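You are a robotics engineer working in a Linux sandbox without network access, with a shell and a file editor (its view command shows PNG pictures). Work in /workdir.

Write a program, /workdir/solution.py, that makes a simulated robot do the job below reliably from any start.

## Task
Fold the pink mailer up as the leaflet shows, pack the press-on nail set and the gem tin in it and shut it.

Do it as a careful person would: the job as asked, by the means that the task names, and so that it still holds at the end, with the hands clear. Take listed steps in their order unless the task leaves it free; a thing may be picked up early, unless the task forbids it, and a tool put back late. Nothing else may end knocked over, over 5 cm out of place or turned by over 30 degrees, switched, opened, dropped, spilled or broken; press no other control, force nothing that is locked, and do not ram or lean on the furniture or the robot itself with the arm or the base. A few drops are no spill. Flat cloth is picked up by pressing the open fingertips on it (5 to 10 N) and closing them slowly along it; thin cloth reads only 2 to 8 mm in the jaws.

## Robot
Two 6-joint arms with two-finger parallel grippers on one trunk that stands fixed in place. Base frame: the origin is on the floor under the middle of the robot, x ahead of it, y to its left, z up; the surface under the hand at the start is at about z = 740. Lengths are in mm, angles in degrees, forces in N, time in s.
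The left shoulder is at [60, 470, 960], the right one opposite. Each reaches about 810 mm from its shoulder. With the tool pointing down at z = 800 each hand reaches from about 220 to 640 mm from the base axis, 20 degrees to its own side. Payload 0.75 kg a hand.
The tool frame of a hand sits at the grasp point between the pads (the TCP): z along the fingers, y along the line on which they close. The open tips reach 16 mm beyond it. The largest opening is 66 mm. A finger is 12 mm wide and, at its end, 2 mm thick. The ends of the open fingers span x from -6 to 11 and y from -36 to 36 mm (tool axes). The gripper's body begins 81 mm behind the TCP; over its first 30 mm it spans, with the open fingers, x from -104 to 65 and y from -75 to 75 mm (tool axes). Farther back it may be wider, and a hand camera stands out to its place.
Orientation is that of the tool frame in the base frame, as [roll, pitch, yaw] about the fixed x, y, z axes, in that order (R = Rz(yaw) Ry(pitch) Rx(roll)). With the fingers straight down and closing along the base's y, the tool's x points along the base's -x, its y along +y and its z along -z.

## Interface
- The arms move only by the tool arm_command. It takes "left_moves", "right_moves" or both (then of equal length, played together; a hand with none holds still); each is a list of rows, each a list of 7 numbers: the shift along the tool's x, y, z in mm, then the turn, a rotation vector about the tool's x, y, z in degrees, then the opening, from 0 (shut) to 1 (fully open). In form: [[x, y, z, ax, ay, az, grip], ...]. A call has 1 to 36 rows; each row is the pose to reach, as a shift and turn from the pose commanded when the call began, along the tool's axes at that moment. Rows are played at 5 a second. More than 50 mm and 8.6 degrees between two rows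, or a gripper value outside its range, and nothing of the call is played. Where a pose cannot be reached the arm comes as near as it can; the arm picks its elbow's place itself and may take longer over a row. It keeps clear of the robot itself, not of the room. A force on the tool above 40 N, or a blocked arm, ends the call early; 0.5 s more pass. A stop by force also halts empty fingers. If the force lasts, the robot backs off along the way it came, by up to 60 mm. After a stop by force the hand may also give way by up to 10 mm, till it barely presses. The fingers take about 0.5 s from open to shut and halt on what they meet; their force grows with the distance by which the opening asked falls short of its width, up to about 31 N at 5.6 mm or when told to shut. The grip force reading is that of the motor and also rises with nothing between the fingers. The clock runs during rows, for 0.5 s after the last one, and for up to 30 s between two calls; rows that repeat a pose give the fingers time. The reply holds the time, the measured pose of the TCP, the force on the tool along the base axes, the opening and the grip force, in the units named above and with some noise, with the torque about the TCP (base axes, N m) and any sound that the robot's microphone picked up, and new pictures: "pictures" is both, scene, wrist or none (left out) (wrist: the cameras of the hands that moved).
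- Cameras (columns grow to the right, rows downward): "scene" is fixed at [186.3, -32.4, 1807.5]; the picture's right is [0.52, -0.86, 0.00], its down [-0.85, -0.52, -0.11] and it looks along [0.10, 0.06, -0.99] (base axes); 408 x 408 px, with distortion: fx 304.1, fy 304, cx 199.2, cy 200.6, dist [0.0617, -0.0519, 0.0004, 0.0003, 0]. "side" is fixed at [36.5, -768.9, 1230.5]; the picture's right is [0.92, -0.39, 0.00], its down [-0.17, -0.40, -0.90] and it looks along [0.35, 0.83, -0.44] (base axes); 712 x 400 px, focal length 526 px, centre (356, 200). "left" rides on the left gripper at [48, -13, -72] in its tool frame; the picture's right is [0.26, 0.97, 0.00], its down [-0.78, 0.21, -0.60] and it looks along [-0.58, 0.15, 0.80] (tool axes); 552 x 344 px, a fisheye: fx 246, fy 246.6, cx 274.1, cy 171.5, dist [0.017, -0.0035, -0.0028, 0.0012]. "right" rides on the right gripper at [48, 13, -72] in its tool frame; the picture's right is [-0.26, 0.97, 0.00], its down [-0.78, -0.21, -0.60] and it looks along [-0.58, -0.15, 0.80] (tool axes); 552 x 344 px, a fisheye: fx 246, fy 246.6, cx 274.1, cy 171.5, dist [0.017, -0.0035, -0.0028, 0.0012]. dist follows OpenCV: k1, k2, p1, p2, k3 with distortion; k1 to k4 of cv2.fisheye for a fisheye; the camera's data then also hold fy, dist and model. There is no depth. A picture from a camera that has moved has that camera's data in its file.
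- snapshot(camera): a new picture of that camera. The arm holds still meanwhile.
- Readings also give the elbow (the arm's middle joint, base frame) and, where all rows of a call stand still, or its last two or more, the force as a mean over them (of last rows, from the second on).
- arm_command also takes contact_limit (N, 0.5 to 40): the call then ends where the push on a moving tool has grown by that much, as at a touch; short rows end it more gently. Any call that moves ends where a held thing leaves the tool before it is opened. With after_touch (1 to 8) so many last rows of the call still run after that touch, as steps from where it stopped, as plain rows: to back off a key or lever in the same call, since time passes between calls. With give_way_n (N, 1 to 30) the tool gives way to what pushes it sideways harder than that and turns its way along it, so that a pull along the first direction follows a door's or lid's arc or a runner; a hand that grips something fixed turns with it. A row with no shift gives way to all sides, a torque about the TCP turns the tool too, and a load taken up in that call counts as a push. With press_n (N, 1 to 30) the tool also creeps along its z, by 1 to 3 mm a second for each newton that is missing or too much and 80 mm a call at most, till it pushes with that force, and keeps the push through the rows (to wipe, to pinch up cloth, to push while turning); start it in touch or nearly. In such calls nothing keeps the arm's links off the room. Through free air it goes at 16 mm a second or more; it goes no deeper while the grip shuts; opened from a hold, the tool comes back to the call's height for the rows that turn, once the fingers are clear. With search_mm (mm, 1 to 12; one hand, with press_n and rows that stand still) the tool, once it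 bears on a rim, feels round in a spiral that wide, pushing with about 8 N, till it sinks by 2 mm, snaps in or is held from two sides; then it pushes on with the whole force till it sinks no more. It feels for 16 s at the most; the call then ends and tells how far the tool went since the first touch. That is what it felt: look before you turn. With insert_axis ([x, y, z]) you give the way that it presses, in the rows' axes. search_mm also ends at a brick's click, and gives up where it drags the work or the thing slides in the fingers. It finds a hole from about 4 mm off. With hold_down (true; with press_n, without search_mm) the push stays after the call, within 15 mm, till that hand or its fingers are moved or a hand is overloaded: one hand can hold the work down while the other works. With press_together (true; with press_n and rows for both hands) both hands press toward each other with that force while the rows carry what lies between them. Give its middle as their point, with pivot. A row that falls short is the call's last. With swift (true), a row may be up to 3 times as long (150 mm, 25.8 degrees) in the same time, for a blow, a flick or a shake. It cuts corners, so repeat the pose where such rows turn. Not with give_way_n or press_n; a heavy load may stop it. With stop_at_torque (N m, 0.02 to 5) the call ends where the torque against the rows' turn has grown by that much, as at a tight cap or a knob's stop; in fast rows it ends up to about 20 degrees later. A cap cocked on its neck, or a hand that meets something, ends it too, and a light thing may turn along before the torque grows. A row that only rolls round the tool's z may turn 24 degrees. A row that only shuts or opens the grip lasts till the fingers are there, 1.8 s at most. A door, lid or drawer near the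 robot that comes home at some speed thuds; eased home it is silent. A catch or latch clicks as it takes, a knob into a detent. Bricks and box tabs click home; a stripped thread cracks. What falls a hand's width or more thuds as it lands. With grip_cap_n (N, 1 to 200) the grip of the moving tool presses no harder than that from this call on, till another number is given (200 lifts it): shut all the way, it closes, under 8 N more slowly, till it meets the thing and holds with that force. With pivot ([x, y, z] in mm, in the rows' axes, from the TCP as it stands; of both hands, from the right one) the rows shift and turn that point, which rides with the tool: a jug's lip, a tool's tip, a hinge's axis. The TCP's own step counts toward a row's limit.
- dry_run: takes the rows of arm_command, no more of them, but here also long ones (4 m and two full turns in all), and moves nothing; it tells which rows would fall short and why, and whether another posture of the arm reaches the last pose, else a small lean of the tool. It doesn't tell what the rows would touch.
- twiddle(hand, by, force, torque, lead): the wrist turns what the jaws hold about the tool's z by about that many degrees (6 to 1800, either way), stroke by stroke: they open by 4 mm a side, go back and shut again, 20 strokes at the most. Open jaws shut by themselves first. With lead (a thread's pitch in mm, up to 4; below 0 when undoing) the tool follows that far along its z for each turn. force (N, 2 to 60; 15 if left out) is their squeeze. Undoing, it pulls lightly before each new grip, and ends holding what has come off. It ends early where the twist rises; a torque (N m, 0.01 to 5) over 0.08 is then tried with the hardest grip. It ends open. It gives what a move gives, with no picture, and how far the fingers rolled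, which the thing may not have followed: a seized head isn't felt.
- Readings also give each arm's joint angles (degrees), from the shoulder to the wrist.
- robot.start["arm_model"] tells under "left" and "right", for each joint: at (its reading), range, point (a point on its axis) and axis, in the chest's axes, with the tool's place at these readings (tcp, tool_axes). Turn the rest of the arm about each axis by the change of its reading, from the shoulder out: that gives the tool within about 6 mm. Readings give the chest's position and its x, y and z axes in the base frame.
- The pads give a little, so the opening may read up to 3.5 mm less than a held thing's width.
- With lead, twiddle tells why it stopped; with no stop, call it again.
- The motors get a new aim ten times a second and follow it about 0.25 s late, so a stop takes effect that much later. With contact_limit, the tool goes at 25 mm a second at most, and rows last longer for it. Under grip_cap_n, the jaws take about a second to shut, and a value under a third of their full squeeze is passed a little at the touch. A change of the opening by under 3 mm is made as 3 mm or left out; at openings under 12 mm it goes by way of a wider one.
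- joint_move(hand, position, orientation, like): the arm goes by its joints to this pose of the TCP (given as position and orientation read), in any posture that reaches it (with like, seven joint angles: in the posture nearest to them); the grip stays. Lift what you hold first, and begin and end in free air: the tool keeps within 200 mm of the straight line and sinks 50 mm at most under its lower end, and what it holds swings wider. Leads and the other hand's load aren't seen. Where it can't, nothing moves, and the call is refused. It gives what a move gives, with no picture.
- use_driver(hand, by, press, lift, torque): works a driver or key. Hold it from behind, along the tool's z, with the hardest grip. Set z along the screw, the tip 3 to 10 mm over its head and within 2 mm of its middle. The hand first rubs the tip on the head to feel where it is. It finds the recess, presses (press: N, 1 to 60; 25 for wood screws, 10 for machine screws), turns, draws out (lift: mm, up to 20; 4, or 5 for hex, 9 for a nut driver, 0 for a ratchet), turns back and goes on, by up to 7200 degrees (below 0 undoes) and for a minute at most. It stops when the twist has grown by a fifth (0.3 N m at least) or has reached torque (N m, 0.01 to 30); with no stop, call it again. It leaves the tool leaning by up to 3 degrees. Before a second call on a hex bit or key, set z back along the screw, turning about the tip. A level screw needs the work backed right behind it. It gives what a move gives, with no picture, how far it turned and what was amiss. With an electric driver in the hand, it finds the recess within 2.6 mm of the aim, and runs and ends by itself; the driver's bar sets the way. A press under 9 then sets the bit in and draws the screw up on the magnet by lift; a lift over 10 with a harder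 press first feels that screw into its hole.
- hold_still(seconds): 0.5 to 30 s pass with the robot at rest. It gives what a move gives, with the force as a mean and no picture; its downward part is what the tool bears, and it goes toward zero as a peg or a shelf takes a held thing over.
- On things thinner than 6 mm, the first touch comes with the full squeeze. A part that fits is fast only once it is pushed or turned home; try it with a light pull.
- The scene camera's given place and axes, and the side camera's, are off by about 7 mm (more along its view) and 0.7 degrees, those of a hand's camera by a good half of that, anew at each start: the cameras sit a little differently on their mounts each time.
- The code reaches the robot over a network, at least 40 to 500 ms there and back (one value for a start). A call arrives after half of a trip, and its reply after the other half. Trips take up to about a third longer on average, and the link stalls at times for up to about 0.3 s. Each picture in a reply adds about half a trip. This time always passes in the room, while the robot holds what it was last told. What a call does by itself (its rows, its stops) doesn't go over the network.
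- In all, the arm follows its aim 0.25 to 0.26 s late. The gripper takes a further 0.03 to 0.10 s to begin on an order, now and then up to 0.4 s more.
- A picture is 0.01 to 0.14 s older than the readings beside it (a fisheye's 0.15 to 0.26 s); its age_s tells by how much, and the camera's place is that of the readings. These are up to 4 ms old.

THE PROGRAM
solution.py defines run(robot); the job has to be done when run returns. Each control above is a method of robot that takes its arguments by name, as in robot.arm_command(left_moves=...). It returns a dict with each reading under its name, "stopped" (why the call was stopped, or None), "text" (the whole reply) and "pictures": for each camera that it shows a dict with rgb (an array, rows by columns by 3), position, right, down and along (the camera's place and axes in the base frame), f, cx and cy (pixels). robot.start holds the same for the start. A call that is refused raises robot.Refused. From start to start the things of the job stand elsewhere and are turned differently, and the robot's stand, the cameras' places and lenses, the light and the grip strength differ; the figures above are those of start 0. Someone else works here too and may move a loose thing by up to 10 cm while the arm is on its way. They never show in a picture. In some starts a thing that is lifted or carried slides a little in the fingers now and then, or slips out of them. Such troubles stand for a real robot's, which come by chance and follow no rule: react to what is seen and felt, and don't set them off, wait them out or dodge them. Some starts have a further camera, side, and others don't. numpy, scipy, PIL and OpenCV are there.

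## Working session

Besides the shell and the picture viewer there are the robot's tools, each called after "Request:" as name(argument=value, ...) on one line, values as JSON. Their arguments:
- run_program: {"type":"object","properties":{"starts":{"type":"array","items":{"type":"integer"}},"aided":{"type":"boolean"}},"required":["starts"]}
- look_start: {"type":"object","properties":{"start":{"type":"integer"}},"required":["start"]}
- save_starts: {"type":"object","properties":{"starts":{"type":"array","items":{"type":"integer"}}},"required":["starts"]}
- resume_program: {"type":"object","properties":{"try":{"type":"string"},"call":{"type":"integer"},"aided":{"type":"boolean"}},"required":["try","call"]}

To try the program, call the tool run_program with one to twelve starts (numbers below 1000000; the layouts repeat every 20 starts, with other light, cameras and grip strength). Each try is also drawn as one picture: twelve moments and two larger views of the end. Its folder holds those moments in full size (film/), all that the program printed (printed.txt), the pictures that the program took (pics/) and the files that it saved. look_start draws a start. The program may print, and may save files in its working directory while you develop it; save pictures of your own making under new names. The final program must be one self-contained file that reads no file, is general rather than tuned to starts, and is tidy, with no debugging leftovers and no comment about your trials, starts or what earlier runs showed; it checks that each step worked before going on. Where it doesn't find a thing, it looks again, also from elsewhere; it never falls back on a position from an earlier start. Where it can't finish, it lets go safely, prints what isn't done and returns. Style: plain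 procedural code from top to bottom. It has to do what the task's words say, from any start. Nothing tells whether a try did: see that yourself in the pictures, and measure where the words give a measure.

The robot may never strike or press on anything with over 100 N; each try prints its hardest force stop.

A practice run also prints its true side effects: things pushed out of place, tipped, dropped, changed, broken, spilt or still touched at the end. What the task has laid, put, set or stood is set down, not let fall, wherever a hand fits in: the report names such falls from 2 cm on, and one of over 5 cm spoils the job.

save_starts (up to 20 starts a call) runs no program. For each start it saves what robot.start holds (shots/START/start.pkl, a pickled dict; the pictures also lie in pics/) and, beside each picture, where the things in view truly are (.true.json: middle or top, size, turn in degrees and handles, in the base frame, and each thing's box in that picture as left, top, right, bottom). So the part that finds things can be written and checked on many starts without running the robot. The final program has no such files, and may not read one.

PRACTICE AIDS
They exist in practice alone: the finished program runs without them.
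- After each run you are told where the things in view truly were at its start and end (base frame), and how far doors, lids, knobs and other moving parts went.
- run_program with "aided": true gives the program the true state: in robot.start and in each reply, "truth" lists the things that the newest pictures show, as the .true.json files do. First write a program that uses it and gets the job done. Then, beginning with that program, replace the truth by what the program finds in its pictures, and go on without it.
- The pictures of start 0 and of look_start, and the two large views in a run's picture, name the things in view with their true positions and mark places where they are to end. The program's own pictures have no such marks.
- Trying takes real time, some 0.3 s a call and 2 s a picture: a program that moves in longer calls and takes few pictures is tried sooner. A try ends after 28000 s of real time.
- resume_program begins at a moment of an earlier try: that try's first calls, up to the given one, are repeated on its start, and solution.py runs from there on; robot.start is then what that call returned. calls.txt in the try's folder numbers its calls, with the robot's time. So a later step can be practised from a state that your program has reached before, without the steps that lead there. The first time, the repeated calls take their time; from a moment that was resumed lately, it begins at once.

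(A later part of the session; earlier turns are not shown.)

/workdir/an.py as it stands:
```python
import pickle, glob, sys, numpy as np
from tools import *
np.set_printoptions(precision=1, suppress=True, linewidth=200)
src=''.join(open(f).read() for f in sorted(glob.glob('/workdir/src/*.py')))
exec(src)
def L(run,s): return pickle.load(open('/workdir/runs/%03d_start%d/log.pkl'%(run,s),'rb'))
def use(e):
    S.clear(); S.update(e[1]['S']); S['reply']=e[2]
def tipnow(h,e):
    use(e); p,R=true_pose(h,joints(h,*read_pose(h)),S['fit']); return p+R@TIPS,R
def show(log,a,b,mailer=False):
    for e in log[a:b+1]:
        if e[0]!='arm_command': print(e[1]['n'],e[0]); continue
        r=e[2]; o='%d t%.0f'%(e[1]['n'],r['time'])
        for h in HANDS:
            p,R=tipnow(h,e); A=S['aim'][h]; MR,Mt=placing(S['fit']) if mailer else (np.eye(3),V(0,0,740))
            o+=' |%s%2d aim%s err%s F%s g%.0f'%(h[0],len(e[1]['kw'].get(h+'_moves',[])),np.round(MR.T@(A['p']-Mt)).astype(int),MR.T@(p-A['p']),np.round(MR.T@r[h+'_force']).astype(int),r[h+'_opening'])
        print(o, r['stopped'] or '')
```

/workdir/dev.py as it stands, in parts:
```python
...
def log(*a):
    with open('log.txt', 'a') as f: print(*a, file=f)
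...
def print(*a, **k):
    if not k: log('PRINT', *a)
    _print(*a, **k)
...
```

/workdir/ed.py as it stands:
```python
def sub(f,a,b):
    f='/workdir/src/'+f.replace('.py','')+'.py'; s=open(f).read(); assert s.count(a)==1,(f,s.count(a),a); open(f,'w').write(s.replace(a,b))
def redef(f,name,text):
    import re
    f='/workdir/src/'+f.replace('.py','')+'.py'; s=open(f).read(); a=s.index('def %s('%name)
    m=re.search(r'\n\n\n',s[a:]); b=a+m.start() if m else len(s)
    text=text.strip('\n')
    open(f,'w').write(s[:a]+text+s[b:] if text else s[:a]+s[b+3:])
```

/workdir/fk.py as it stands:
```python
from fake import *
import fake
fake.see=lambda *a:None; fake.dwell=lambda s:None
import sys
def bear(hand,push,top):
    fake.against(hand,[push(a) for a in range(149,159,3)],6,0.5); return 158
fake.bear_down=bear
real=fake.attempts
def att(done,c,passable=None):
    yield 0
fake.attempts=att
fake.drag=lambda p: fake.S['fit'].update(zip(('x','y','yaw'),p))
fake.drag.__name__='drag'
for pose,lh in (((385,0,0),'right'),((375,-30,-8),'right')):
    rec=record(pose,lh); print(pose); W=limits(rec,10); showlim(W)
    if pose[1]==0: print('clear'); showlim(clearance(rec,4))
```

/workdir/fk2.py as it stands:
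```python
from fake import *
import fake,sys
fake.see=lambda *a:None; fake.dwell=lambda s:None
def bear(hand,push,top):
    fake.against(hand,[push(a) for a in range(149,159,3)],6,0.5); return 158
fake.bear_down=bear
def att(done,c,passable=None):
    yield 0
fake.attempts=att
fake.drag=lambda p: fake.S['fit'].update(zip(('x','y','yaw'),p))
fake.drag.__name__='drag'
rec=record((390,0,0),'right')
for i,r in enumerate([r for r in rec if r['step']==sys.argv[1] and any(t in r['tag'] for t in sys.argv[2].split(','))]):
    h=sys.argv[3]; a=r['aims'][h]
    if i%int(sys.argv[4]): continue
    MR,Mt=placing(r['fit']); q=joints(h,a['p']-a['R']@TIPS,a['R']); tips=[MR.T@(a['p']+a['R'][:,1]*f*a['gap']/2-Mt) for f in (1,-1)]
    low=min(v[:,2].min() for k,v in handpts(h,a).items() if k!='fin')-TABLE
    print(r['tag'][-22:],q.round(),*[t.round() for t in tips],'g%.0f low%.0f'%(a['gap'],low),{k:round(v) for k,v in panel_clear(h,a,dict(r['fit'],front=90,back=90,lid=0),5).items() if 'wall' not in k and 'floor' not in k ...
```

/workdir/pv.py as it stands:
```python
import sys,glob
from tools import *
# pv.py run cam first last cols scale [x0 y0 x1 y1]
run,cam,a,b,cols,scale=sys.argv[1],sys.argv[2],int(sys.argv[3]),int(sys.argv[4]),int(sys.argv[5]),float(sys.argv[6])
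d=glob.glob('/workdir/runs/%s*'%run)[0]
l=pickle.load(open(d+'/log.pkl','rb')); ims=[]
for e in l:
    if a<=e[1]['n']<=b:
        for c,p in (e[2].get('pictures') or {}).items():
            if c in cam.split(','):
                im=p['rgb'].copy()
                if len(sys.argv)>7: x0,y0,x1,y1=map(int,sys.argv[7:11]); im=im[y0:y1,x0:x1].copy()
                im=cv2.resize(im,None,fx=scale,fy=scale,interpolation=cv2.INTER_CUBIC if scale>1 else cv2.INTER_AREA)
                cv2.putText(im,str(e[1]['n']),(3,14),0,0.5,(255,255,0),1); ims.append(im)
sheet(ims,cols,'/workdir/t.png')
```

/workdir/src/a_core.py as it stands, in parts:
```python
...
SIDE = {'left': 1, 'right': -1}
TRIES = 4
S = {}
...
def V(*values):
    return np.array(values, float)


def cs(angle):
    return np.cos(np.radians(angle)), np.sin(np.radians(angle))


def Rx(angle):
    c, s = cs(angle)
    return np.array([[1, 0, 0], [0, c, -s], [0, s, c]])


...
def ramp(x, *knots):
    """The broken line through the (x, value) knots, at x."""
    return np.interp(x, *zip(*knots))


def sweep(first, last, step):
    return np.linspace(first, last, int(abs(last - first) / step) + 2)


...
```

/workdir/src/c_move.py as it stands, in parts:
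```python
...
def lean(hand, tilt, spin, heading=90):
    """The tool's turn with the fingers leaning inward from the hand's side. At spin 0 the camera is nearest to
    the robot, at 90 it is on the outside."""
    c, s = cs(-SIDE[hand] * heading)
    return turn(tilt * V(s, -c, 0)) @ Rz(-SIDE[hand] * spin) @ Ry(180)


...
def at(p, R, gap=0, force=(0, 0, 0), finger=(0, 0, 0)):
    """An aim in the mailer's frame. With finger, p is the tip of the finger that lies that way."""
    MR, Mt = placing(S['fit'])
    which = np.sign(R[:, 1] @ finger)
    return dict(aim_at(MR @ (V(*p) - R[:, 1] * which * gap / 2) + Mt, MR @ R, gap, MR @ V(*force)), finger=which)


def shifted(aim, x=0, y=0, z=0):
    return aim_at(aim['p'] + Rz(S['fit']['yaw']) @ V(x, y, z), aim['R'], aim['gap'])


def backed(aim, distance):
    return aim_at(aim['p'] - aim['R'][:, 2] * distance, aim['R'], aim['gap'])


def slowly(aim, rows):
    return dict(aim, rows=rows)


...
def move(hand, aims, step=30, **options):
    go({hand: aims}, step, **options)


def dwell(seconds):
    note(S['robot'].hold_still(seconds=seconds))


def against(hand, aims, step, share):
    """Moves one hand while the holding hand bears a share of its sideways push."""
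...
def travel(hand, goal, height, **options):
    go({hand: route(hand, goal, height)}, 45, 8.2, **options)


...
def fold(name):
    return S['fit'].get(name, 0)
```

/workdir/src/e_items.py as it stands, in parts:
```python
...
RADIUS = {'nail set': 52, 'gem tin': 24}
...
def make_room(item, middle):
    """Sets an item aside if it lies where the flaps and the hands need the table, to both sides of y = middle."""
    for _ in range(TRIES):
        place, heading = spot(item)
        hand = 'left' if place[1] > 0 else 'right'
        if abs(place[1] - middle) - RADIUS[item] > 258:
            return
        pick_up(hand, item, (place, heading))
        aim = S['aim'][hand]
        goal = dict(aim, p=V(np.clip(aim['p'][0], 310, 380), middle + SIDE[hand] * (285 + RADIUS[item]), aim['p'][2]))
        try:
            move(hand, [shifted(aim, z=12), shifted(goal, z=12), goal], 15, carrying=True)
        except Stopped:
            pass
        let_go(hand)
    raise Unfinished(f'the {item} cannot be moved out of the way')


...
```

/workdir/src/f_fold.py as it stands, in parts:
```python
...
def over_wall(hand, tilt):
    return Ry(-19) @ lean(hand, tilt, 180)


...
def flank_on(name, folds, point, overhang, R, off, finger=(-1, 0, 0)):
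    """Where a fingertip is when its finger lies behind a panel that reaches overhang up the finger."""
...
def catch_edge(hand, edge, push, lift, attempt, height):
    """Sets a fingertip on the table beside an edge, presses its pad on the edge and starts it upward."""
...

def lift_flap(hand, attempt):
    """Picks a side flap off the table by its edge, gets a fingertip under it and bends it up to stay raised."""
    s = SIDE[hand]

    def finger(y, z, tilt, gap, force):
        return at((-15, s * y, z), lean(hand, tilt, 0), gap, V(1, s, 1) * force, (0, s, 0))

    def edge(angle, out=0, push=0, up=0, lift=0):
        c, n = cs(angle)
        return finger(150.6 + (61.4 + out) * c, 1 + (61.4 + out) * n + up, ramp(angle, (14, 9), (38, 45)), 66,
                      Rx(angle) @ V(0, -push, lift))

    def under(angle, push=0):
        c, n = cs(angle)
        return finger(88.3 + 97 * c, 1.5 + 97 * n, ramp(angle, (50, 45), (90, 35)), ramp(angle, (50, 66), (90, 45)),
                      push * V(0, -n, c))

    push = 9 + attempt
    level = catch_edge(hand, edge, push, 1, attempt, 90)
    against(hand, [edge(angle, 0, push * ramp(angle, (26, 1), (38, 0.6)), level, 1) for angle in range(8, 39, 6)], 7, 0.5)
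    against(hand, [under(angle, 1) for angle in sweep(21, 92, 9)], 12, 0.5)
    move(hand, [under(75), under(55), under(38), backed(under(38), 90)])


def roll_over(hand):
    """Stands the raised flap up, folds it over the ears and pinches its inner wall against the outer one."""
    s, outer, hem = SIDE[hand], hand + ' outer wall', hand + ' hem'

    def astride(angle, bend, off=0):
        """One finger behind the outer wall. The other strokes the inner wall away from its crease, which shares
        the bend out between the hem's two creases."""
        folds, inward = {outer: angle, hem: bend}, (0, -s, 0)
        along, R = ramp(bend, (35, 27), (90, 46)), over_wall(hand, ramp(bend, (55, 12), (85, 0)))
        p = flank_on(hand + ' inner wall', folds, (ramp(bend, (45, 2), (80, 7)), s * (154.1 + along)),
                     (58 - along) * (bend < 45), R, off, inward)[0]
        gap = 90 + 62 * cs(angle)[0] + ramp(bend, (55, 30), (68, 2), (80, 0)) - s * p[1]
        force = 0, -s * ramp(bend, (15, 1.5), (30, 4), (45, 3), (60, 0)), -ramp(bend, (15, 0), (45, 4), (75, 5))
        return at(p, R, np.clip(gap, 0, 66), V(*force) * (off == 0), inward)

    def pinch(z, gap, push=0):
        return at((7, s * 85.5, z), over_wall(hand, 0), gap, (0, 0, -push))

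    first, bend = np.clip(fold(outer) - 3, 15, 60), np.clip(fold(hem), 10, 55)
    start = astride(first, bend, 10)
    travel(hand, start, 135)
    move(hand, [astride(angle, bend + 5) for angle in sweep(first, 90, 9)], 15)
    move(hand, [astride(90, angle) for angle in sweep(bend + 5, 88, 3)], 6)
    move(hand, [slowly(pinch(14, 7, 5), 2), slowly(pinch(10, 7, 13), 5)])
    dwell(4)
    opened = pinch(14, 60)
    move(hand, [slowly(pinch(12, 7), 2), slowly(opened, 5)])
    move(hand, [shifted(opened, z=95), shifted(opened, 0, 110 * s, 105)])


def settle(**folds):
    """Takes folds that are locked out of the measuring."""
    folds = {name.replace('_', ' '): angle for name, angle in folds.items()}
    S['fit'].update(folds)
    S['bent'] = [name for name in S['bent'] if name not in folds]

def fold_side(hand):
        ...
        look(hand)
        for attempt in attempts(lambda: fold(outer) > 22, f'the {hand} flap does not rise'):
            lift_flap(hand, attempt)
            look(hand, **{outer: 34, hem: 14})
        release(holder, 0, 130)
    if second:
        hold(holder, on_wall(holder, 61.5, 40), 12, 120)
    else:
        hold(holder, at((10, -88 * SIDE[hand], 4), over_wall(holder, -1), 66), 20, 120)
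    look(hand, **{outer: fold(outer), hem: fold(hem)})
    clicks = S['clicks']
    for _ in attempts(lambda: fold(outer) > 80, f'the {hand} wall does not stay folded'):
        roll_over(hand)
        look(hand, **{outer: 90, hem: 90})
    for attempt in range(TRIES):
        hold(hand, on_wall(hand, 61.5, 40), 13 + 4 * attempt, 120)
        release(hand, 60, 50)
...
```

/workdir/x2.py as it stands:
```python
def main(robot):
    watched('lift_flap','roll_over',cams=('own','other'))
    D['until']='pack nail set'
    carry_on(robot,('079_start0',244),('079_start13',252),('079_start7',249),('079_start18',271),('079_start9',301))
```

```bash
cd /workdir && cat runs/080_start0/log.txt | sed -E 's/ (f|b|l|t|[lr][fb]e|[lr]wi)=-?[0-9]+ / /g; s/ (f|b|l|t|[lr][fb]e|[lr]wi)=-?[0-9]+ / /g' | cut -c1-170
```

```text
resume 079_start0 244
244 ## fold_side left t=672
249 see sl (397 1 1)e(1.3 4.7 0.7) rfe=97/100 rbe=96/100 d0.00
255 see sl (397 1 1)e(1.2 4.6 0.7) f=91/93 rbe=97/100 d0.01
262 see sl (397 1 1)e(1.2 4.8 0.7) b=88/90 l=2/-0 rbe=97/100 d0.01
269 see sl (398 1 1)e(1.9 4.3 0.8) rbe=97/100 d0.01
273 w L(-16 187 20) e(-1 1 0) F(-0 -1 2) | lbe=100 | (396 -3 741) 0.0 
277 w L(-19 190 4) e(-4 3 2) F(-1 3 20) | lbe=100 | (396 -3 741) 0.0 
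281 w L(-18 178 7) e(-3 -1 -2) F(1 5 -6) | lbe=100 | (396 -3 741) 1.0 
285 w L(-17 177 60) e(-2 1 -1) F(1 5 6) | lbe=100 low=3 lwt=15 liw=15 | (396 -3 741) 1.0 
289 w L(-16 68 109) e(-1 2 -2) F(-7 6 1) | lbe=100 low=3 lwt=15 liw=15 | (400 -6 741) -1.0 
293 w L(-15 206 147) e(0 1 -1) F(8 -2 -4) | lbe=100 lwt=15 liw=15 | (400 -6 741) -1.0 
296 see sl (401 -1 -1)e(1.0 4.7 -0.0) low=1/-0 lwt=10/15 liw=10/15 rbe=97/100 d0.01
300 w L(-15 190 19) e(0 1 -1) F(0 -0 3) | lbe=100 lwt=3 liw=19 | (400 -6 741) -1.0 
304 w L(-18 191 3) e(-3 3 2) F(-5 4 21) | lbe=100 lwt=3 liw=19 | (400 -6 741) -1.0 
308 w L(-23 166 10) e(-8 -13 2) F(2 1 -5) | lbe=100 lwt=7 liw=25 | (400 -5 741) -1.0 
312 w L(-21 170 60) e(-6 -5 -0) F(2 -1 4) | lbe=100 low=6 lwt=7 liw=25 | (400 -5 741) -1.0 
316 w L(-14 69 110) e(1 2 -1) F(-5 8 2) | lbe=100 low=73 lwt=12 liw=36 | (400 -5 741) -1.0 
320 w L(-15 206 147) e(-0 1 -1) F(8 -3 -4) | lbe=100 low=73 lwt=12 liw=21 | (400 -5 741) -1.0 
323 see sl (401 -1 -1)e(1.3 3.7 -0.0) low=32/34 lwt=14/12 liw=14/21 rbe=97/100 d0.01
329 see sl (402 0 -1)e(1.1 4.3 -0.1) low=32/34 lwt=13/5 liw=13/21 rbe=97/100 d0.01
333 w L(2 195 36) e(-0 3 0) F(1 -1 3) | lbe=100 low=33 lwt=5 liw=21 | (401 -4 741) -1.0 
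337 w L(3 98 87) e(-0 2 -1) F(-4 9 2) | lbe=100 low=89 lwt=9 liw=28 | (401 -4 741) -1.0 
338 STOP stopped in row 25 (left hand): the held thing left the tool; the commanded pose is now the measured one
341 w L(4 86 10) e(-3 2 -6) F(-2 2 0) | lbe=90 low=90 lwt=70 liw=109 | (402 -4 741) -2.0 
345 w L(4 86 10) e(-3 1 -0) F(-2 1 16) | lbe=90 low=90 lwt=70 liw=110 | (402 -3 741) -2.0 
350 w L(3 87 8) e(-4 1 -6) F(5 -8 -6) | lbe=90 low=90 lwt=73 liw=106 | (402 -3 741) -2.0 
354 w L(6 196 120) e(-1 1 1) F(7 -7 -3) | lbe=90 low=90 lwt=73 liw=106 | (402 -3 741) -2.0 
362 see sl (403 2 -1)e(1.3 4.5 0.8) f=88/91 lfe=98/90 lbe=98/90 low=88/90 lwt=71/73 liw=71/106 d0.02
364 heard: click
375 see slr (403 1 -1)e(1.1 4.6 0.7) lfe=98/90 lbe=98/90 low=88/90 lwt=73/94 liw=73/85 d0.01
375 ## fold_side right t=861
380 see sr (403 -1 -1)e(0.2 4.2 0.9) l=3/-0 lwt=90/94 liw=90/85 d0.01
384 w R(-14 -185 22) e(1 1 2) F(1 1 3) | lbe=90 low=90 lwt=94 liw=85 | (403 -5 741) -2.0 
388 w R(-16 -187 3) e(-1 -1 2) F(-0 -1 18) | lbe=90 low=90 lwt=94 liw=85 | (403 -5 741) -2.0 
392 w R(-16 -178 6) e(-1 1 -2) F(0 -7 -6) | lbe=90 low=90 lwt=94 liw=85 row=2 | (403 -5 741) -2.0 
396 w R(-16 -172 61) e(-1 4 1) F(2 0 3) | lbe=90 low=90 lwt=94 liw=85 row=12 rwt=10 riw=10 | (403 -5 741) -2.0 
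400 w R(-14 -67 111) e(1 -1 -1) F(-7 -8 2) | lbe=90 low=90 lwt=94 liw=85 row=87 rwt=7 riw=6 | (403 -5 741) -2.0 
404 w R(-14 -204 150) e(1 1 2) F(7 3 -4) | lbe=90 low=90 lwt=94 liw=85 row=87 rwt=7 | (403 -5 741) -2.0 
407 see sr (403 -1 -1)e(0.5 4.2 1.0) l=3/-0 lwt=90/94 liw=90/85 row=38/87 rwt=5/7 riw=5/1 d0.02
413 see sr (405 -1 -1)e(0.6 5.0 0.8) l=3/-0 lwt=90/94 liw=90/85 row=42/87 rwt=-0/1 riw=-0/1 d0.01
417 w R(7 -199 47) e(5 -14 -1) F(1 -7 8) | lbe=91 low=90 lwt=94 liw=85 row=20 | (410 2 741) -2.0 
418 STOP stopped in row 8 (right hand): the force on the tool passed its limit at 40 N (the readings are from after the
434 see slr (425 43 -5)e(1.6 5.9 0.7) lwt=90/95 liw=90/84 d0.01
439 see sr (424 42 -5)e(1.2 5.0 0.9) l=3/-1 lwt=90/95 liw=90/85 row=41/41 rwt=1/1 riw=1/1 d0.01
443 w R(8 -197 48) e(6 -11 1) F(0 -7 8) | lbe=91 low=90 lwt=94 liw=85 row=37 rwt=-9 riw=-9 | (428 43 741) -6.0 
447 w R(3 -97 89) e(-1 1 0) F(-5 -11 2) | lbe=91 low=90 lwt=94 liw=85 row=91 rwt=8 | (434 49 741) -5.0 
451 w R(5 -72 23) e(-2 11 7) F(2 8 11) | lbe=90 low=90 lwt=95 liw=86 row=89 rwt=94 riw=68 | (434 45 741) -5.0 
455 w R(5 -73 23) e(-2 13 13) F(-1 7 23) | lbe=90 low=90 lwt=95 liw=86 row=89 rwt=88 riw=76 | (434 45 741) -5.0 
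460 w R(6 -82 16) e(-1 4 2) F(-0 2 0) | lbe=90 low=90 lwt=94 liw=86 row=88 rwt=86 riw=69 | (434 45 741) -5.0 
464 w R(11 -196 119) e(4 -0 0) F(6 10 -2) | lbe=90 low=90 lwt=94 liw=86 row=88 rwt=52 riw=44 | (434 44 741) -5.0 
467 see sr (435 49 -4)e(0.5 5.1 1.0) l=3/-1 lwt=90/94 liw=90/86 rfe=98/89 rbe=98/89 row=48/88 rwt=76/52 riw=76/44 d0.01
471 w R(6 -132 72) e(1 1 1) F(2 1 4) | lbe=90 low=90 lwt=94 liw=86 row=50 rwt=52 riw=44 | (434 44 742) -5.0 
475 w R(17 -85 53) e(12 -5 10) F(-6 -14 16) | lbe=90 low=90 lwt=94 liw=86 row=72 rwt=56 riw=59 | (434 45 741) -4.0 
476 STOP stopped in row 10 (right hand): the force on the tool passed its limit at 40 N (the readings are from after th
492 see slr (437 61 -4)e(0.6 5.4 0.0) l=3/-1 lwt=90/94 liw=90/85 row=43/50 rwt=73/21 riw=73/62 d0.01
497 see sr (436 60 -4)e(-0.2 4.1 0.1) b=88/91 l=4/-1 lwt=90/94 liw=90/85 row=45/50 rwt=65/21 riw=65/62 d0.01
501 w R(6 -135 73) e(1 1 3) F(2 2 3) | lbe=90 low=90 lwt=94 liw=85 row=50 rwt=23 riw=65 | (436 56 742) -4.0 
505 w R(15 -82 52) e(9 -3 9) F(-5 -13 14) | lbe=90 low=90 lwt=94 liw=85 row=79 rwt=35 riw=80 | (441 60 741) -4.0 
506 STOP stopped in row 11 (right hand): the force on the tool passed its limit at 40 N (the readings are from after th
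522 see slr (443 77 -4)e(0.9 6.8 0.1) l=4/-1 lwt=90/94 liw=90/85 row=43/50 rwt=63/21 d0.02
527 see sr (442 75 -4)e(0.3 5.5 0.4) b=88/91 l=4/-1 lwt=90/95 liw=90/85 row=44/50 rwt=62/21 riw=62/65 d0.01
531 w R(6 -135 72) e(1 2 2) F(1 1 4) | lbe=90 low=90 lwt=95 liw=85 row=50 rwt=22 riw=66 | (443 70 742) -4.0 
535 w R(16 -83 52) e(11 -4 8) F(-6 -12 13) | lbe=90 low=90 lwt=94 liw=85 row=79 rwt=34 riw=81 | (449 74 741) -3.0 
539 w R(16 -70 54) e(9 14 39) F(-1 0 28) | lbe=91 low=90 lwt=94 liw=85 row=88 rwt=-7 riw=119 | (450 75 741) -3.0 
543 w R(17 -69 54) e(10 17 44) F(-2 0 37) | lbe=91 low=90 lwt=94 liw=85 row=90 rwt=-12 riw=124 | (450 75 741) -3.0 
548 w R(17 -71 48) e(10 15 34) F(4 7 16) | lbe=91 low=90 lwt=94 liw=85 row=88 rwt=14 riw=102 | (450 75 741) -3.0 
552 w R(9 -197 117) e(2 -1 -2) F(6 10 -3) | lbe=90 low=90 lwt=95 liw=84 row=88 rwt=16 riw=74 | (446 71 741) -4.0 
555 see sr (446 76 -3)e(-0.4 5.1 0.8) l=3/-1 lwt=90/95 liw=90/84 rbe=98/136 row=45/88 rwt=87/16 riw=87/74 d0.01
559 w R(7 -137 72) e(1 0 2) F(2 1 3) | lbe=90 low=90 lwt=95 liw=84 row=52 rwt=16 riw=74 | (446 71 742) -4.0 
563 w R(13 -81 51) e(8 -2 7) F(-5 -12 12) | lbe=90 low=90 lwt=95 liw=85 row=78 rwt=27 riw=89 | (446 71 741) -4.0 
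567 w R(16 -69 53) e(9 15 37) F(1 6 28) | lbe=90 low=90 lwt=95 liw=85 row=85 rwt=-6 riw=119 | (449 75 741) -4.0 
571 w R(16 -69 53) e(9 17 43) F(-4 -3 36) | lbe=90 low=90 lwt=95 liw=85 row=88 rwt=-11 riw=122 | (449 75 741) -4.0 
576 w R(16 -71 49) e(9 15 35) F(-4 -6 15) | lbe=90 low=90 lwt=95 liw=85 row=88 rwt=11 riw=103 | (449 75 741) -4.0 
580 w R(9 -197 117) e(2 -1 -2) F(7 11 -2) | lbe=90 low=90 lwt=95 liw=84 row=88 rwt=12 riw=76 | (446 71 741) -5.0 
583 see sr (446 77 -4)e(-0.4 5.7 1.0) b=86/90 l=4/-1 lwt=90/95 liw=90/84 rbe=98/140 row=45/88 rwt=85/12 riw=85/76 d0.01
587 w R(6 -136 71) e(0 1 1) F(2 1 4) | lbe=90 low=90 lwt=95 liw=84 row=52 rwt=12 riw=76 | (446 71 741) -5.0 
591 w R(14 -81 52) e(8 -2 8) F(-4 -11 10) | lbe=90 low=90 lwt=94 liw=85 row=79 rwt=25 riw=90 | (449 75 741) -4.0 
595 w R(15 -68 53) e(8 15 38) F(1 6 29) | lbe=90 low=90 lwt=95 liw=84 row=87 rwt=-8 riw=119 | (451 76 741) -4.0 
599 w R(15 -68 54) e(8 17 44) F(-4 -5 36) | lbe=90 low=90 lwt=95 liw=84 row=90 rwt=-12 riw=123 | (451 76 741) -4.0 
604 w R(16 -70 48) e(9 15 34) F(4 8 16) | lbe=90 low=90 lwt=95 liw=84 row=89 rwt=11 riw=103 | (450 75 741) -4.0 
608 w R(10 -196 118) e(3 -1 -1) F(7 11 -2) | lbe=89 low=90 lwt=95 liw=84 row=89 rwt=12 riw=76 | (446 71 742) -4.0 
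611 see sr (447 77 -4)e(0.6 5.6 0.2) l=3/-1 lwt=90/95 liw=90/84 rbe=98/140 row=45/89 rwt=84/12 riw=84/76 d0.01
615 w R(6 -136 73) e(1 0 2) F(2 2 2) | lbe=89 low=90 lwt=95 liw=84 row=52 rwt=12 riw=76 | (446 71 741) -4.0 
619 w R(13 -81 51) e(7 -2 7) F(-6 -12 12) | lbe=90 low=90 lwt=95 liw=84 row=79 rwt=24 riw=91 | (447 72 741) -4.0 
623 w R(15 -68 52) e(8 15 37) F(1 4 27) | lbe=90 low=90 lwt=95 liw=84 row=85 rwt=-8 riw=120 | (450 76 741) -4.0 
627 w R(16 -68 53) e(9 18 43) F(-1 2 36) | lbe=90 low=90 lwt=95 liw=84 row=88 rwt=-14 riw=125 | (450 76 741) -4.0 
632 w R(16 -70 48) e(9 15 34) F(-3 -3 15) | lbe=90 low=90 lwt=95 liw=84 row=88 rwt=11 riw=104 | (450 76 741) -4.0 
636 w R(10 -197 118) e(3 -1 -1) F(7 11 -3) | lbe=90 low=90 lwt=95 liw=84 row=88 rwt=11 riw=76 | (446 72 741) -5.0 
639 see sr (446 77 -4)e(0.3 5.4 0.8) l=3/-1 lwt=90/95 liw=90/84 rbe=98/138 row=45/88 rwt=85/11 riw=85/76 d0.01
PRINT The job is not finished: the right wall does not stay folded.
```

```bash
cd /workdir && python3 pv.py 080_start0 right,left 445 464 4 0.8 && python3 - <<'EOF'
from an import *
l=L(80,0)
idx=[i for i,e in enumerate(l) if 333<=e[1]['n']<=350 or 443<=e[1]['n']<=460]
for i in idx:
    if l[i][0]=='arm_command': show(l,i,i,True); print('    ff',l[i][2]['left_finger_force'],l[i][2]['right_finger_force'])
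EOF
```

```text
334 t806 |l11 aim[ 4 96 87] err[-0.1  1.8 -0.6] F[-4  9  2] g46 |r 0 aim[  9 -90   4] err[-0.4  0.8 -0.8] F[-3 -3 21] g66 
    ff 0.1 0.0
338 t813 |l25 aim[ 7 83 16] err[-3.3  2.3 -5.9] F[-2  2  0] g13 |r 0 aim[  9 -90   4] err[-0.4  1.2 -0.9] F[1 2 1] g66 stopped in row 25 (left hand): the held thing left the tool; the commanded pose is now the measured one
    ff 0.1 0.0
342 t816 |l 7 aim[ 7 86 10] err[-2.8  0.5 -0.5] F[-2  1 16] g8 |r 7 aim[  9 -90   4] err[ 0.2  0.6 -1.2] F[-1  2 19] g66 
    ff 14.7 0.1
347 t823 |l 7 aim[ 7 86 14] err[-3.6  1.4 -5.6] F[ 5 -8 -6] g60 |r 0 aim[  9 -90   4] err[ 0.1  0.7 -1.2] F[-1 -1 19] g66 
    ff 0.0 0.1
444 t964 |l 0 aim[ 3 68 62] err[10.3  8.1 -0.9] F[-4  6 14] g40 |r 9 aim[  3 -98  89] err[-0.6  1.1  0.1] F[ -5 -11   2] g42 
    ff 0.1 0.0
448 t970 |l 0 aim[ 3 68 62] err[ 9.6  5.5 -0.9] F[-2  2 12] g41 |r26 aim[  7 -83  16] err[-1.8 11.5  7.2] F[ 2  8 11] g21 
    ff 1.1 29.2
452 t972 |l 0 aim[ 3 68 62] err[ 9.7  5.5 -1. ] F[-2  2 12] g40 |r 7 aim[  7 -86  10] err[-1.5 12.5 13.2] F[-1  7 23] g19 
    ff 1.1 23.9
457 t979 |l 0 aim[ 3 68 62] err[ 9.6  4.8 -0.9] F[-2  2 12] g40 |r 7 aim[  7 -86  14] err[-0.5  3.6  2.5] F[0 2 0] g60 
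    ff 0.6 0.1
```

View /workdir/t.png

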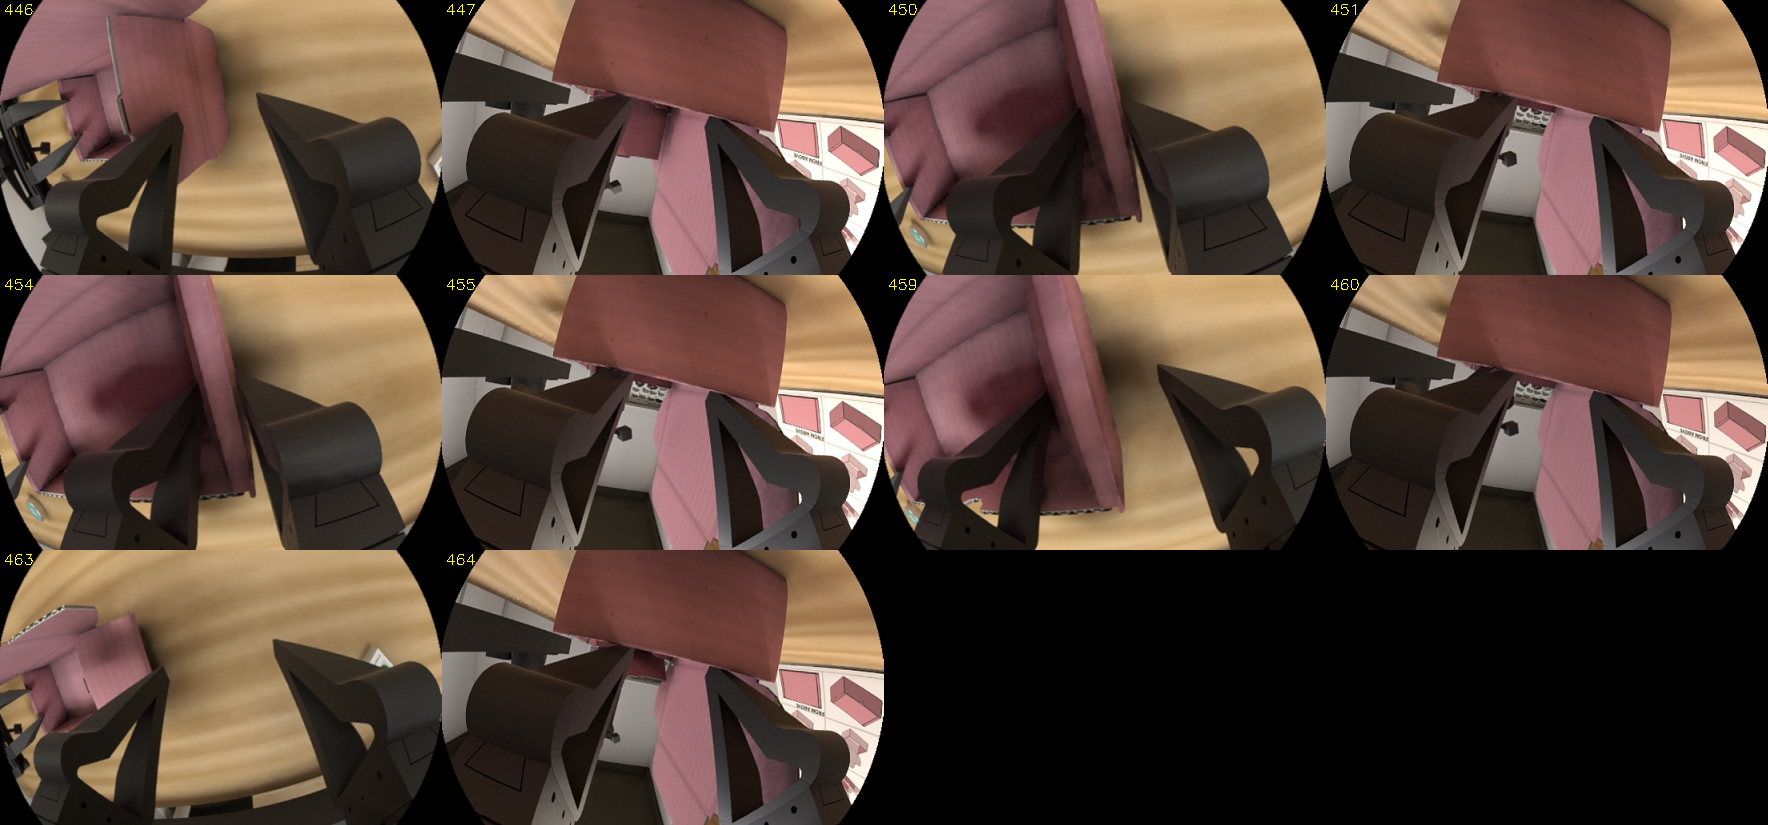

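```bash
cd /workdir && cat > e1.py <<'EOF'
from ed import *
redef('f_fold','lift_flap','''
def lift_flap(hand, attempt):
    """Kinks a side flap by its edge, then gets a fingertip under it and bends it up to stay raised."""
    s = SIDE[hand]

    def finger(y, z, tilt, gap=66, force=(0, 0, 0)):
        return at((-15, s * y, z), lean(hand, tilt, 0), gap, V(1, s, 1) * force, (0, s, 0))

    def edge(angle, out=0, push=0, up=0, lift=0):
        c, n = cs(angle)
        return finger(150.6 + (61.4 + out) * c, 1 + (61.4 + out) * n + up, 9, 66, Rx(angle) @ V(0, -push, lift))

    def under(angle, push=0):
        c, n = cs(angle)
        return finger(88.3 + 97 * c, 1.5 + 97 * n, ramp(angle, (50, 45), (90, 35)), ramp(angle, (50, 66), (90, 45)),
                      push * V(0, -n, c))

    if fold(hand + ' hem') < 10:
        push = 9 + attempt
        level = catch_edge(hand, edge, push, 1, attempt, 90)
        against(hand, [edge(angle, 0, push * ramp(angle, (30, 1), (50, 0.6)), level, 1) for angle in range(8, 51, 6)]
                + [finger(181, 45, 9, force=(0, -1, 0))], 7, 0.5)
        move(hand, [finger(205, 40, 9), finger(226, 25, 9)])
    travel(hand, finger(226, 6, 45), 25)
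    against(hand, [finger(198, 6, 45), finger(189, 12, 45)] + [under(angle, 1) for angle in sweep(17, 92, 9)], 12, 0.5)
    move(hand, [under(75), under(55), under(38), backed(under(38), 90)])
''')
redef('f_fold','roll_over','''
def roll_over(hand):
    """Stands the raised flap up, folds it over the ears and pinches its inner wall against the outer one."""
    s, outer, hem, clicks = SIDE[hand], hand + ' outer wall', hand + ' hem', S['clicks']

    def astride(angle, bend, wider=0, off=0):
        """One finger behind the outer wall. The other strokes the inner wall away from its crease, which shares
        the bend out between the hem's two creases."""
        folds, inward = {outer: angle, hem: bend}, (0, -s, 0)
        along, R = ramp(bend, (35, 27), (72, 42)), over_wall(hand, ramp(bend, (20, 12), (45, 18), (54, 18), (72, 3)))
        p = flank_on(hand + ' inner wall', folds, (ramp(bend, (45, 2), (72, 7)), s * (154.1 + along)),
                     (58 - along) * (bend < 45), R, off, inward)[0]
        gap = (90 + 62 * cs(angle)[0] + wider - s * p[1]) / abs(R[1, 1])
        force = 0, -s * ramp(bend, (15, 1.5), (30, 4), (45, 3), (60, 0)), -ramp(bend, (15, 0), (45, 4), (65, 4), (72, 2))
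        return at(p, R, np.clip(gap, 0, 66), V(*force) * (off == 0), inward)

    def pinch(z, gap, push=0):
        return at((7, s * 89, z), over_wall(hand, 0), gap, (0, 0, -push), (0, s, 0))

    first, bend = np.clip(fold(outer) - 3, 15, 60), np.clip(fold(hem), 0, 50)
    start = astride(first, bend, 30, 10)
    travel(hand, shifted(start, y=35 * s), 135)
    move(hand, [start] + [astride(angle, bend + 4, 30) for angle in sweep(first, 90, 9)], 15)
    move(hand, [astride(90, angle, 30) for angle in sweep(bend + 4, 54, 3)] + [slowly(astride(90, 54), 4)], 6)
    move(hand, [astride(90, angle) for angle in sweep(54, 72, 3)], 6)
    for _ in range(TRIES):
        move(hand, [slowly(pinch(24, 26), 3), slowly(pinch(24, 7), 6), slowly(pinch(24, 7), 2)])
        move(hand, [slowly(pinch(20, 7, 14), 4), slowly(pinch(10, 7, 16), 5)])
        dwell(3)
        move(hand, [slowly(pinch(12, 7), 2), slowly(pinch(14, 22), 3)])
        if S['clicks'] > clicks:
            break
    opened = shifted(pinch(14, 60), y=25 * s)
    move(hand, [slowly(opened, 4), shifted(opened, z=95), shifted(opened, 0, 110 * s, 105)])
''')
EOF
python3 e1.py; python3 fk2.py 'fold_side l' lift_flap,roll_over left 4 | grep -v 'over.travel\|edge.travel'| cut -c1-130; python3 fk.py | grep -E 'fold_side|^\(|clear'
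```

```text
e.lift_flap.catch_edge [ 38.  30. 107.  12.  37.  29.] [-15. 219.   7.] [-15. 154.  18.] g66 low87 {}
e.lift_flap.catch_edge [ 38.  32. 107.  12.  36.  29.] [-15. 218.  -3.] [-15. 153.   7.] g66 low77 {}
e.lift_flap.catch_edge [ 39.  32. 106.  12.  37.  30.] [-15. 213.  -1.] [-15. 148.  10.] g66 low80 {}
e.lift_flap.catch_edge [ 39.  32. 106.  12.  37.  30.] [-15. 212.   2.] [-15. 147.  12.] g66 low82 {}
e.lift_flap.catch_edge [ 39.  31. 106.  12.  37.  30.] [-15. 212.   5.] [-15. 147.  15.] g66 low85 {}
fold_side.lift_flap [ 39.  30. 106.  11.  39.  31.] [-15. 210.  17.] [-15. 145.  27.] g66 low97 {}
fold_side.lift_flap [ 40.  28. 104.  10.  43.  33.] [-15. 199.  40.] [-15. 134.  50.] g66 low120 {}
fold_side.lift_flap [ 42.  29. 100.   9.  45.  36.] [-15. 181.  45.] [-15. 116.  55.] g66 low125 {}
_side.lift_flap.travel [ 36.  27. 109.  11.  39.  28.] [-15. 233.  25.] [-15. 167.  35.] g66 low105 {}
_side.lift_flap.travel [ 29.  29. 109.  34.  44.   1.] [-15. 232.  18.] [-15. 170.  42.] g66 low78 {}
_side.lift_flap.travel [ 22.  30. 115.  58.  44. -26.] [-15. 229.  10.] [-15. 175.  49.] g66 low51 {}
_side.lift_flap.travel [ 20.  30. 123.  80.  43. -50.] [-15. 226.   6.] [-15. 179.  53.] g66 low37 {}
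fold_side.lift_flap [ 24.  31. 120.  82.  41. -48.] [-15. 198.   6.] [-15. 151.  53.] g66 low37 {}
fold_side.lift_flap [ 27.  27. 119.  78.  40. -39.] [-15. 179.  36.] [-15. 132.  83.] g66 low68 {}
fold_side.lift_flap [ 29.  24. 117.  74.  40. -31.] [-15. 165.  61.] [-15. 118. 108.] g66 low92 {}
fold_side.lift_flap [ 32.  22. 114.  68.  39. -22.] [-15. 144.  80.] [-15.  99. 124.] g64 low112 {}
fold_side.lift_flap [ 36.  22. 109.  57.  38.  -7.] [-15. 120.  93.] [-15.  77. 128.] g55 low129 {}
fold_side.lift_flap [ 40.  24. 103.  47.  38.   6.] [-15.  92.  98.] [-15.  54. 125.] g47 low138 {}
fold_side.lift_flap [ 29.  24. 117.  74.  40. -31.] [-15. 165.  61.] [-15. 118. 108.] g66 low92 {}
fold_side.roll_over [  42.   22.  121.  -12.   16. -128.] [  2. 190.  40.] [  2. 190.  40.] g0 low96 {}
fold_side.roll_over [  45.   20.  116.  -12.   22. -127.] [  2. 163.  66.] [  2. 168.  65.] g5 low121 {}
fold_side.roll_over [  50.   22.  107.  -12.   30. -123.] [  2. 102.  92.] [  5. 138.  85.] g37 low144 {}
fold_side.roll_over [  52.   25.  102.  -13.   32. -121.] [ 2. 72. 90.] [  5. 120.  80.] g49 low140 {}
fold_side.roll_over [  51.   26.  104.  -10.   27. -123.] [ 2. 62. 82.] [  7. 120.  67.] g60 low125 {}
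fold_side.roll_over [  50.   28.  105.   -7.   22. -126.] [ 2. 54. 71.] [  8. 117.  52.] g66 low108 {}
fold_side.roll_over [  51.   30.  104.   -7.   20. -126.] [ 4. 49. 57.] [ 10. 112.  37.] g66 low93 {}
fold_side.roll_over [  52.   31.  102.   -8.   22. -125.] [ 4. 49. 57.] [ 8. 90. 44.] g43 low96 {}
fold_side.roll_over [  54.   34.   97.  -16.   30. -116.] [ 5. 49. 45.] [ 8. 90. 37.] g42 low97 {}
fold_side.roll_over [  56.   38.   90.  -22.   40. -109.] [ 7. 55. 30.] [ 8. 90. 28.] g35 low91 {}
fold_side.roll_over [  56.   39.   89.  -23.   43. -108.] [ 7. 66. 24.] [ 7. 89. 24.] g23 low87 {'fin/left front ear': 5}
fold_side.roll_over [  56.   39.   90.  -24.   42. -108.] [ 7. 79. 24.] [ 7. 89. 24.] g10 low87 {'fin/left front ear': 0, 'fin/lef
fold_side.roll_over [  56.   39.   91.  -24.   42. -108.] [ 7. 82. 23.] [ 7. 89. 23.] g7 low86 {'fin/left front ear': 0, 'fin/left
fold_side.roll_over [  56.   39.   91.  -24.   42. -107.] [ 7. 82. 18.] [ 7. 89. 18.] g7 low81 {'fin/left front ear': 0, 'fin/left
fold_side.roll_over [  56.   40.   91.  -24.   41. -107.] [ 7. 82. 10.] [ 7. 89. 10.] g7 low73 {'fin/front': 2, 'fin/left front ea
fold_side.roll_over [  56.   40.   90.  -24.   42. -107.] [ 7. 72. 13.] [ 7. 89. 13.] g17 low77 {'fin/front': 4, 'fin/left front e
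fold_side.roll_over [  56.   40.   88.  -23.   44. -108.] [ 7. 63. 24.] [ 7. 89. 24.] g26 low87 {'fin/left front ear': 5}
fold_side.roll_over [  56.   39.   90.  -23.   43. -108.] [ 7. 76. 24.] [ 7. 89. 24.] g13 low87 {'fin/left front ear': 3, 'fin/lef
fold_side.roll_over [  56.   38.   91.  -24.   42. -108.] [ 7. 82. 24.] [ 7. 89. 24.] g7 low87 {'fin/left front ear': 0, 'fin/left
fold_side.roll_over [  56.   39.   91.  -24.   42. -108.] [ 7. 82. 20.] [ 7. 89. 20.] g7 low83 {'fin/left front ear': 0, 'fin/left
fold_side.roll_over [  56.   40.   91.  -24.   41. -107.] [ 7. 82. 12.] [ 7. 89. 12.] g7 low75 {'fin/front': 2, 'fin/left front ea
fold_side.roll_over [  56.   40.   90.  -24.   41. -107.] [ 7. 77. 13.] [ 7. 89. 13.] g12 low76 {'fin/front': 3, 'fin/left front e
fold_side.roll_over [  56.   40.   89.  -23.   43. -108.] [ 7. 64. 21.] [ 7. 89. 21.] g25 low84 {'fin/left front ear': 4}
fold_side.roll_over [  56.   39.   90.  -23.   43. -108.] [ 7. 72. 24.] [ 7. 89. 24.] g16 low87 {'fin/left front ear': 5}
fold_side.roll_over [  56.   38.   91.  -24.   42. -108.] [ 7. 82. 24.] [ 7. 89. 24.] g7 low87 {'fin/left front ear': 0, 'fin/left
fold_side.roll_over [  56.   39.   91.  -24.   42. -108.] [ 7. 82. 21.] [ 7. 89. 21.] g7 low84 {'fin/left front ear': 0, 'fin/left
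fold_side.roll_over [  56.   40.   91.  -24.   41. -107.] [ 7. 82. 14.] [ 7. 89. 14.] g7 low77 {'fin/front': 4, 'fin/left front ea
fold_side.roll_over [  56.   40.   91.  -24.   41. -107.] [ 7. 82. 12.] [ 7. 89. 12.] g7 low75 {'fin/front': 2, 'fin/left front ea
fold_side.roll_over [  56.   40.   89.  -24.   43. -107.] [ 7. 66. 17.] [ 7. 89. 17.] g23 low81 {'fin/left front ear': 4}
fold_side.roll_over [  56.   39.   89.  -23.   43. -108.] [ 7. 69. 24.] [ 7. 89. 24.] g20 low87 {'fin/left front ear': 5}
fold_side.roll_over [  56.   38.   91.  -24.   42. -108.] [ 7. 82. 24.] [ 7. 89. 24.] g7 low87 {'fin/left front ear': 0, 'fin/left
fold_side.roll_over [  56.   39.   91.  -24.   42. -108.] [ 7. 82. 22.] [ 7. 89. 22.] g7 low85 {'fin/left front ear': 0, 'fin/left
fold_side.roll_over [  56.   39.   91.  -24.   41. -107.] [ 7. 82. 16.] [ 7. 89. 16.] g7 low79 {'fin/front': 5, 'fin/left front ea
fold_side.roll_over [  56.   40.   91.  -24.   41. -107.] [ 7. 82. 11.] [ 7. 89. 11.] g7 low74 {'fin/front': 2, 'fin/left front ea
fold_side.roll_over [  56.   41.   89.  -24.   42. -107.] [ 7. 67. 14.] [ 7. 89. 14.] g22 low77 {'fin/front': 4, 'fin/left front e
fold_side.roll_over [  56.   40.   90.  -24.   41. -107.] [ 7. 54. 14.] [  7. 114.  14.] g60 low77 {'fin/front': 4}
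fold_side.roll_over [  56.   30.   88.  -20.   53. -114.] [  7.  54. 109.] [  7. 114. 109.] g60 low172 {}
fold_side.roll_over [  46.   15.  110.  -20.   44. -120.] [  7. 164. 119.] [  7. 224. 119.] g60 low182 {}
(385, 0, 0)
clear
   fold_side l l item -1 lift_flap.travel
   fold_side l hands 9 roll_over
   fold_side r r item -1 lift_flap.travel
(375, -30, -8)
```

```bash
cd /workdir && cat > e1.py <<'EOF'
from ed import *
sub('f_fold',"""        move(hand, [finger(205, 40, 9), finger(226, 25, 9)])
    travel(hand, finger(226, 6, 45), 25)
    against(hand, [finger(198, 6, 45), finger(189, 12, 45)]""","""        move(hand, [finger(205, 40, 9), finger(222, 25, 9), finger(222, 14, 45)])
    else:
        travel(hand, finger(222, 14, 45), 120)
    against(hand, [finger(212, 7, 45), finger(198, 7, 45), finger(189, 12, 45)]""")
sub('f_fold',"finger(189, 12, 45)] + [under","finger(189, 12, 45)]\n            + [under")
sub('f_fold',"at((10, -88 * SIDE[hand], 4)","at((10, -95 * SIDE[hand], 4)")
sub('e_items',"""        if abs(place[1] - middle) - RADIUS[item] > 258:
            return""","""        limit = max(0, middle * SIDE[hand]) + 258 + RADIUS[item]
        if abs(place[1]) > limit:
            return""")
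sub('e_items',"middle + SIDE[hand] * (285 + RADIUS[item])","SIDE[hand] * (limit + 27)")
sub('e_items','''"""Sets an item aside if it lies where the flaps and the hands need the table, to both sides of y = middle."""''','''"""Sets an item aside if it lies where the flaps and the hands need the table, with the mailer at y = middle or 0."""''')
EOF
python3 e1.py; python3 fk.py | grep -E 'fold_side|^\(|clear'; ./mk x2.py
cat > lgw <<'EOF'
cat runs/$1*/log.txt | sed -E 's/ (f|b|l|t|[lr][fb]e|[lr]wi)=-?[0-9]+ / /g; s/ (f|b|l|t|[lr][fb]e|[lr]wi)=-?[0-9]+ / /g;s/ (f|b|l|t|[lr][fb]e|[lr]wi)=-?[0-9]+ / /g; s/ low=90 lwt=9[0-9] liw=8[0-9] / /; s/ \| \([0-9]+ .*//; s/stopped in |\(the readings.*|; the commanded.*//g' | cut -c1-150 | awk -v a=${2:-0} '($1+0>=a || $1+0==0)'
EOF
chmod +x lgw
```

```text
(385, 0, 0)
clear
   fold_side l l item 6 lift_flap
   fold_side r r item 6 lift_flap
(375, -30, -8)
```

Request:
resume_program(try="079_start0", call=244, aided=true)

```text
start 0: the program ran to its end; ended at 1469 s after 688 calls; force stops 4, the hardest at 40 N; side effects: none; picture: runs/081_start0/film.png
truly, at the start (base frame, mm): pink mailer middle [415.0, 143.0, 741.0], turned -91.0 degrees; press-on nail set middle [307.0, -295.0, 748.0], turned -49.0 degrees; pink mailer inside top [419.0, 143.0, 743.0], turned -91.0 degrees; gem tin middle [323.0, 345.0, 748.0], turned -101.0 degrees; pink mailer left inner wall middle [417.0, 326.0, 741.0], turned to -0.0 degrees (shut 90.0, open 0.0); pink mailer left wall top middle [417.0, 294.0, 741.0], turned to -0.0 degrees (shut 90.0, open 0.0); pink mailer left outer wall middle [416.0, 261.0, 741.0], turned to -0.0 degrees (shut 90.0, open 0.0); pink mailer left front ear middle [337.0, 251.0,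 741.0], turned to -0.0 degrees (shut 90.0, open 0.0); pink mailer left back ear middle [496.0, 249.0, 741.0], turned to 0.0 degrees (shut 90.0, open 0.0); pink mailer front wall middle [334.0, 144.0, 741.0], turned to 0.0 degrees (shut 90.0, open 0.0); pink mailer right front ear middle [333.0, 37.0, 741.0], turned to -0.0 degrees (shut 90.0, open 0.0); pink mailer left lid wing middle [577.0, 239.0, 741.0], turned to 0.0 degrees (shut 90.0, open 0.0); pink mailer back wall middle [496.0, 142.0, 741.0], turned to -0.0 degrees (shut 90.0, open 0.0); pink mailer right inner wall middle [412.0, -40.0, 741.0], turned to -0.0 degrees (shut 90.0, open 0.0); pink mailer right wall top middle [412.0, -8.0, 741.0], turned to -0.0 degrees (shut 90.0, open 0.0); pink mailer right outer wall middle [413.0, 25.0, 741.0], turned to -0.0 degrees (shut 90.0, open 0.0)
truly, at the end (base frame, mm): pink mailer middle [413.0, 72.0, 741.0], turned -98.0 degrees; press-on nail set middle [307.0, -321.0, 748.0], turned -49.0 degrees; pink mailer inside top [417.0, 72.0, 743.0], turned -98.0 degrees; gem tin middle [323.0, 345.0, 748.0], turned -101.0 degrees; pink mailer left lid wing middle [475.0, 163.0, 851.0], turned to 0.8 degrees (shut 90.0, open 0.0); pink mailer left wall top middle [424.0, 157.0, 800.0], turned to 94.2 degrees (shut 90.0, open 0.0); pink mailer left outer wall middle [425.0, 160.0, 771.0], turned to 89.6 degrees (shut 90.0, open 0.0); pink mailer left front ear middle [396.0, 160.0, 769.0], turned to 90.0 degrees (shut 90.0, open 0.0); pink mailer left inner wall middle [424.0, 153.0, 771.0], turned to 85.1 degrees (shut 90.0, open 0.0); pink mailer left back ear middle [453.0, 153.0, 769.0], turned to 90.0 degrees (shut 90.0, open 0.0); pink mailer tuck flap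 middle [461.0, 66.0, 926.0], turned to 0.7 degrees (shut 90.0, open 0.0); purple towel middle [618.0, 564.0, 763.0], its own corners [[540.0, 628.0, 743.0], [612.0, 511.0, 742.0], [729.0, 507.0, 743.0], [584.0, 646.0, 751.0]], 25% lying open; pink mailer lid middle [462.0, 66.0, 850.0], turned to -0.6 degrees (shut 90.0, open 0.0); pink mailer front wall middle [362.0, 79.0, 771.0], turned to 91.1 degrees (shut 90.0, open 0.0); pink mailer back wall middle [463.0, 65.0, 771.0], turned to 91.1 degrees (shut 90.0, open 0.0); pink mailer right wall top middle [396.0, -53.0, 791.0], turned to 5.8 degrees (shut 90.0, open 0.0)
truly, parts that move: pink mailer left inner wall turns from 90 (shut) to 0 (open) degrees: -0 at the start, -0 to 110.8 on the way, 85.1 at the end; pink mailer left wall top turns from 90 (shut) to 0 (open) degrees: -0 at the start, -0 to 98.1 on the way, 94.2 at the end; pink mailer left outer wall turns from 90 (shut) to 0 (open) degrees: -0 at the start, -0 to 90.5 on the way, 89.6 at the end; pink mailer left front ear turns from 90 (shut) to 0 (open) degrees: -0 at the start, -0 to 98.3 on the way, 90 at the end; pink mailer left back ear turns from 90 (shut) to 0 (open) degrees: 0 at the start, 0 to 100.2 on the way, 90 at the end; pink mailer front wall turns from 90 (shut) to 0 (open) degrees: 0 at the start, 0 to 92.7 on the way, 91.1 at the end; pink mailer right front ear turns from 90 (shut) to 0 (open) degrees: -0 at the start, -0 to 120.7 on the way, 92.1 at the end; pink mailer left lid wing turns from 90 (shut) to 0 (open) degrees: 0 at the start, 0 to 0.9 on the way, 0.8 at the end
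The job is not finished: the hands keep being stopped (stopped in row 9 (right hand): the force on the tool passed its limit at 40 N (the readings are from after the stop); the commanded pose is now the measured one).
```

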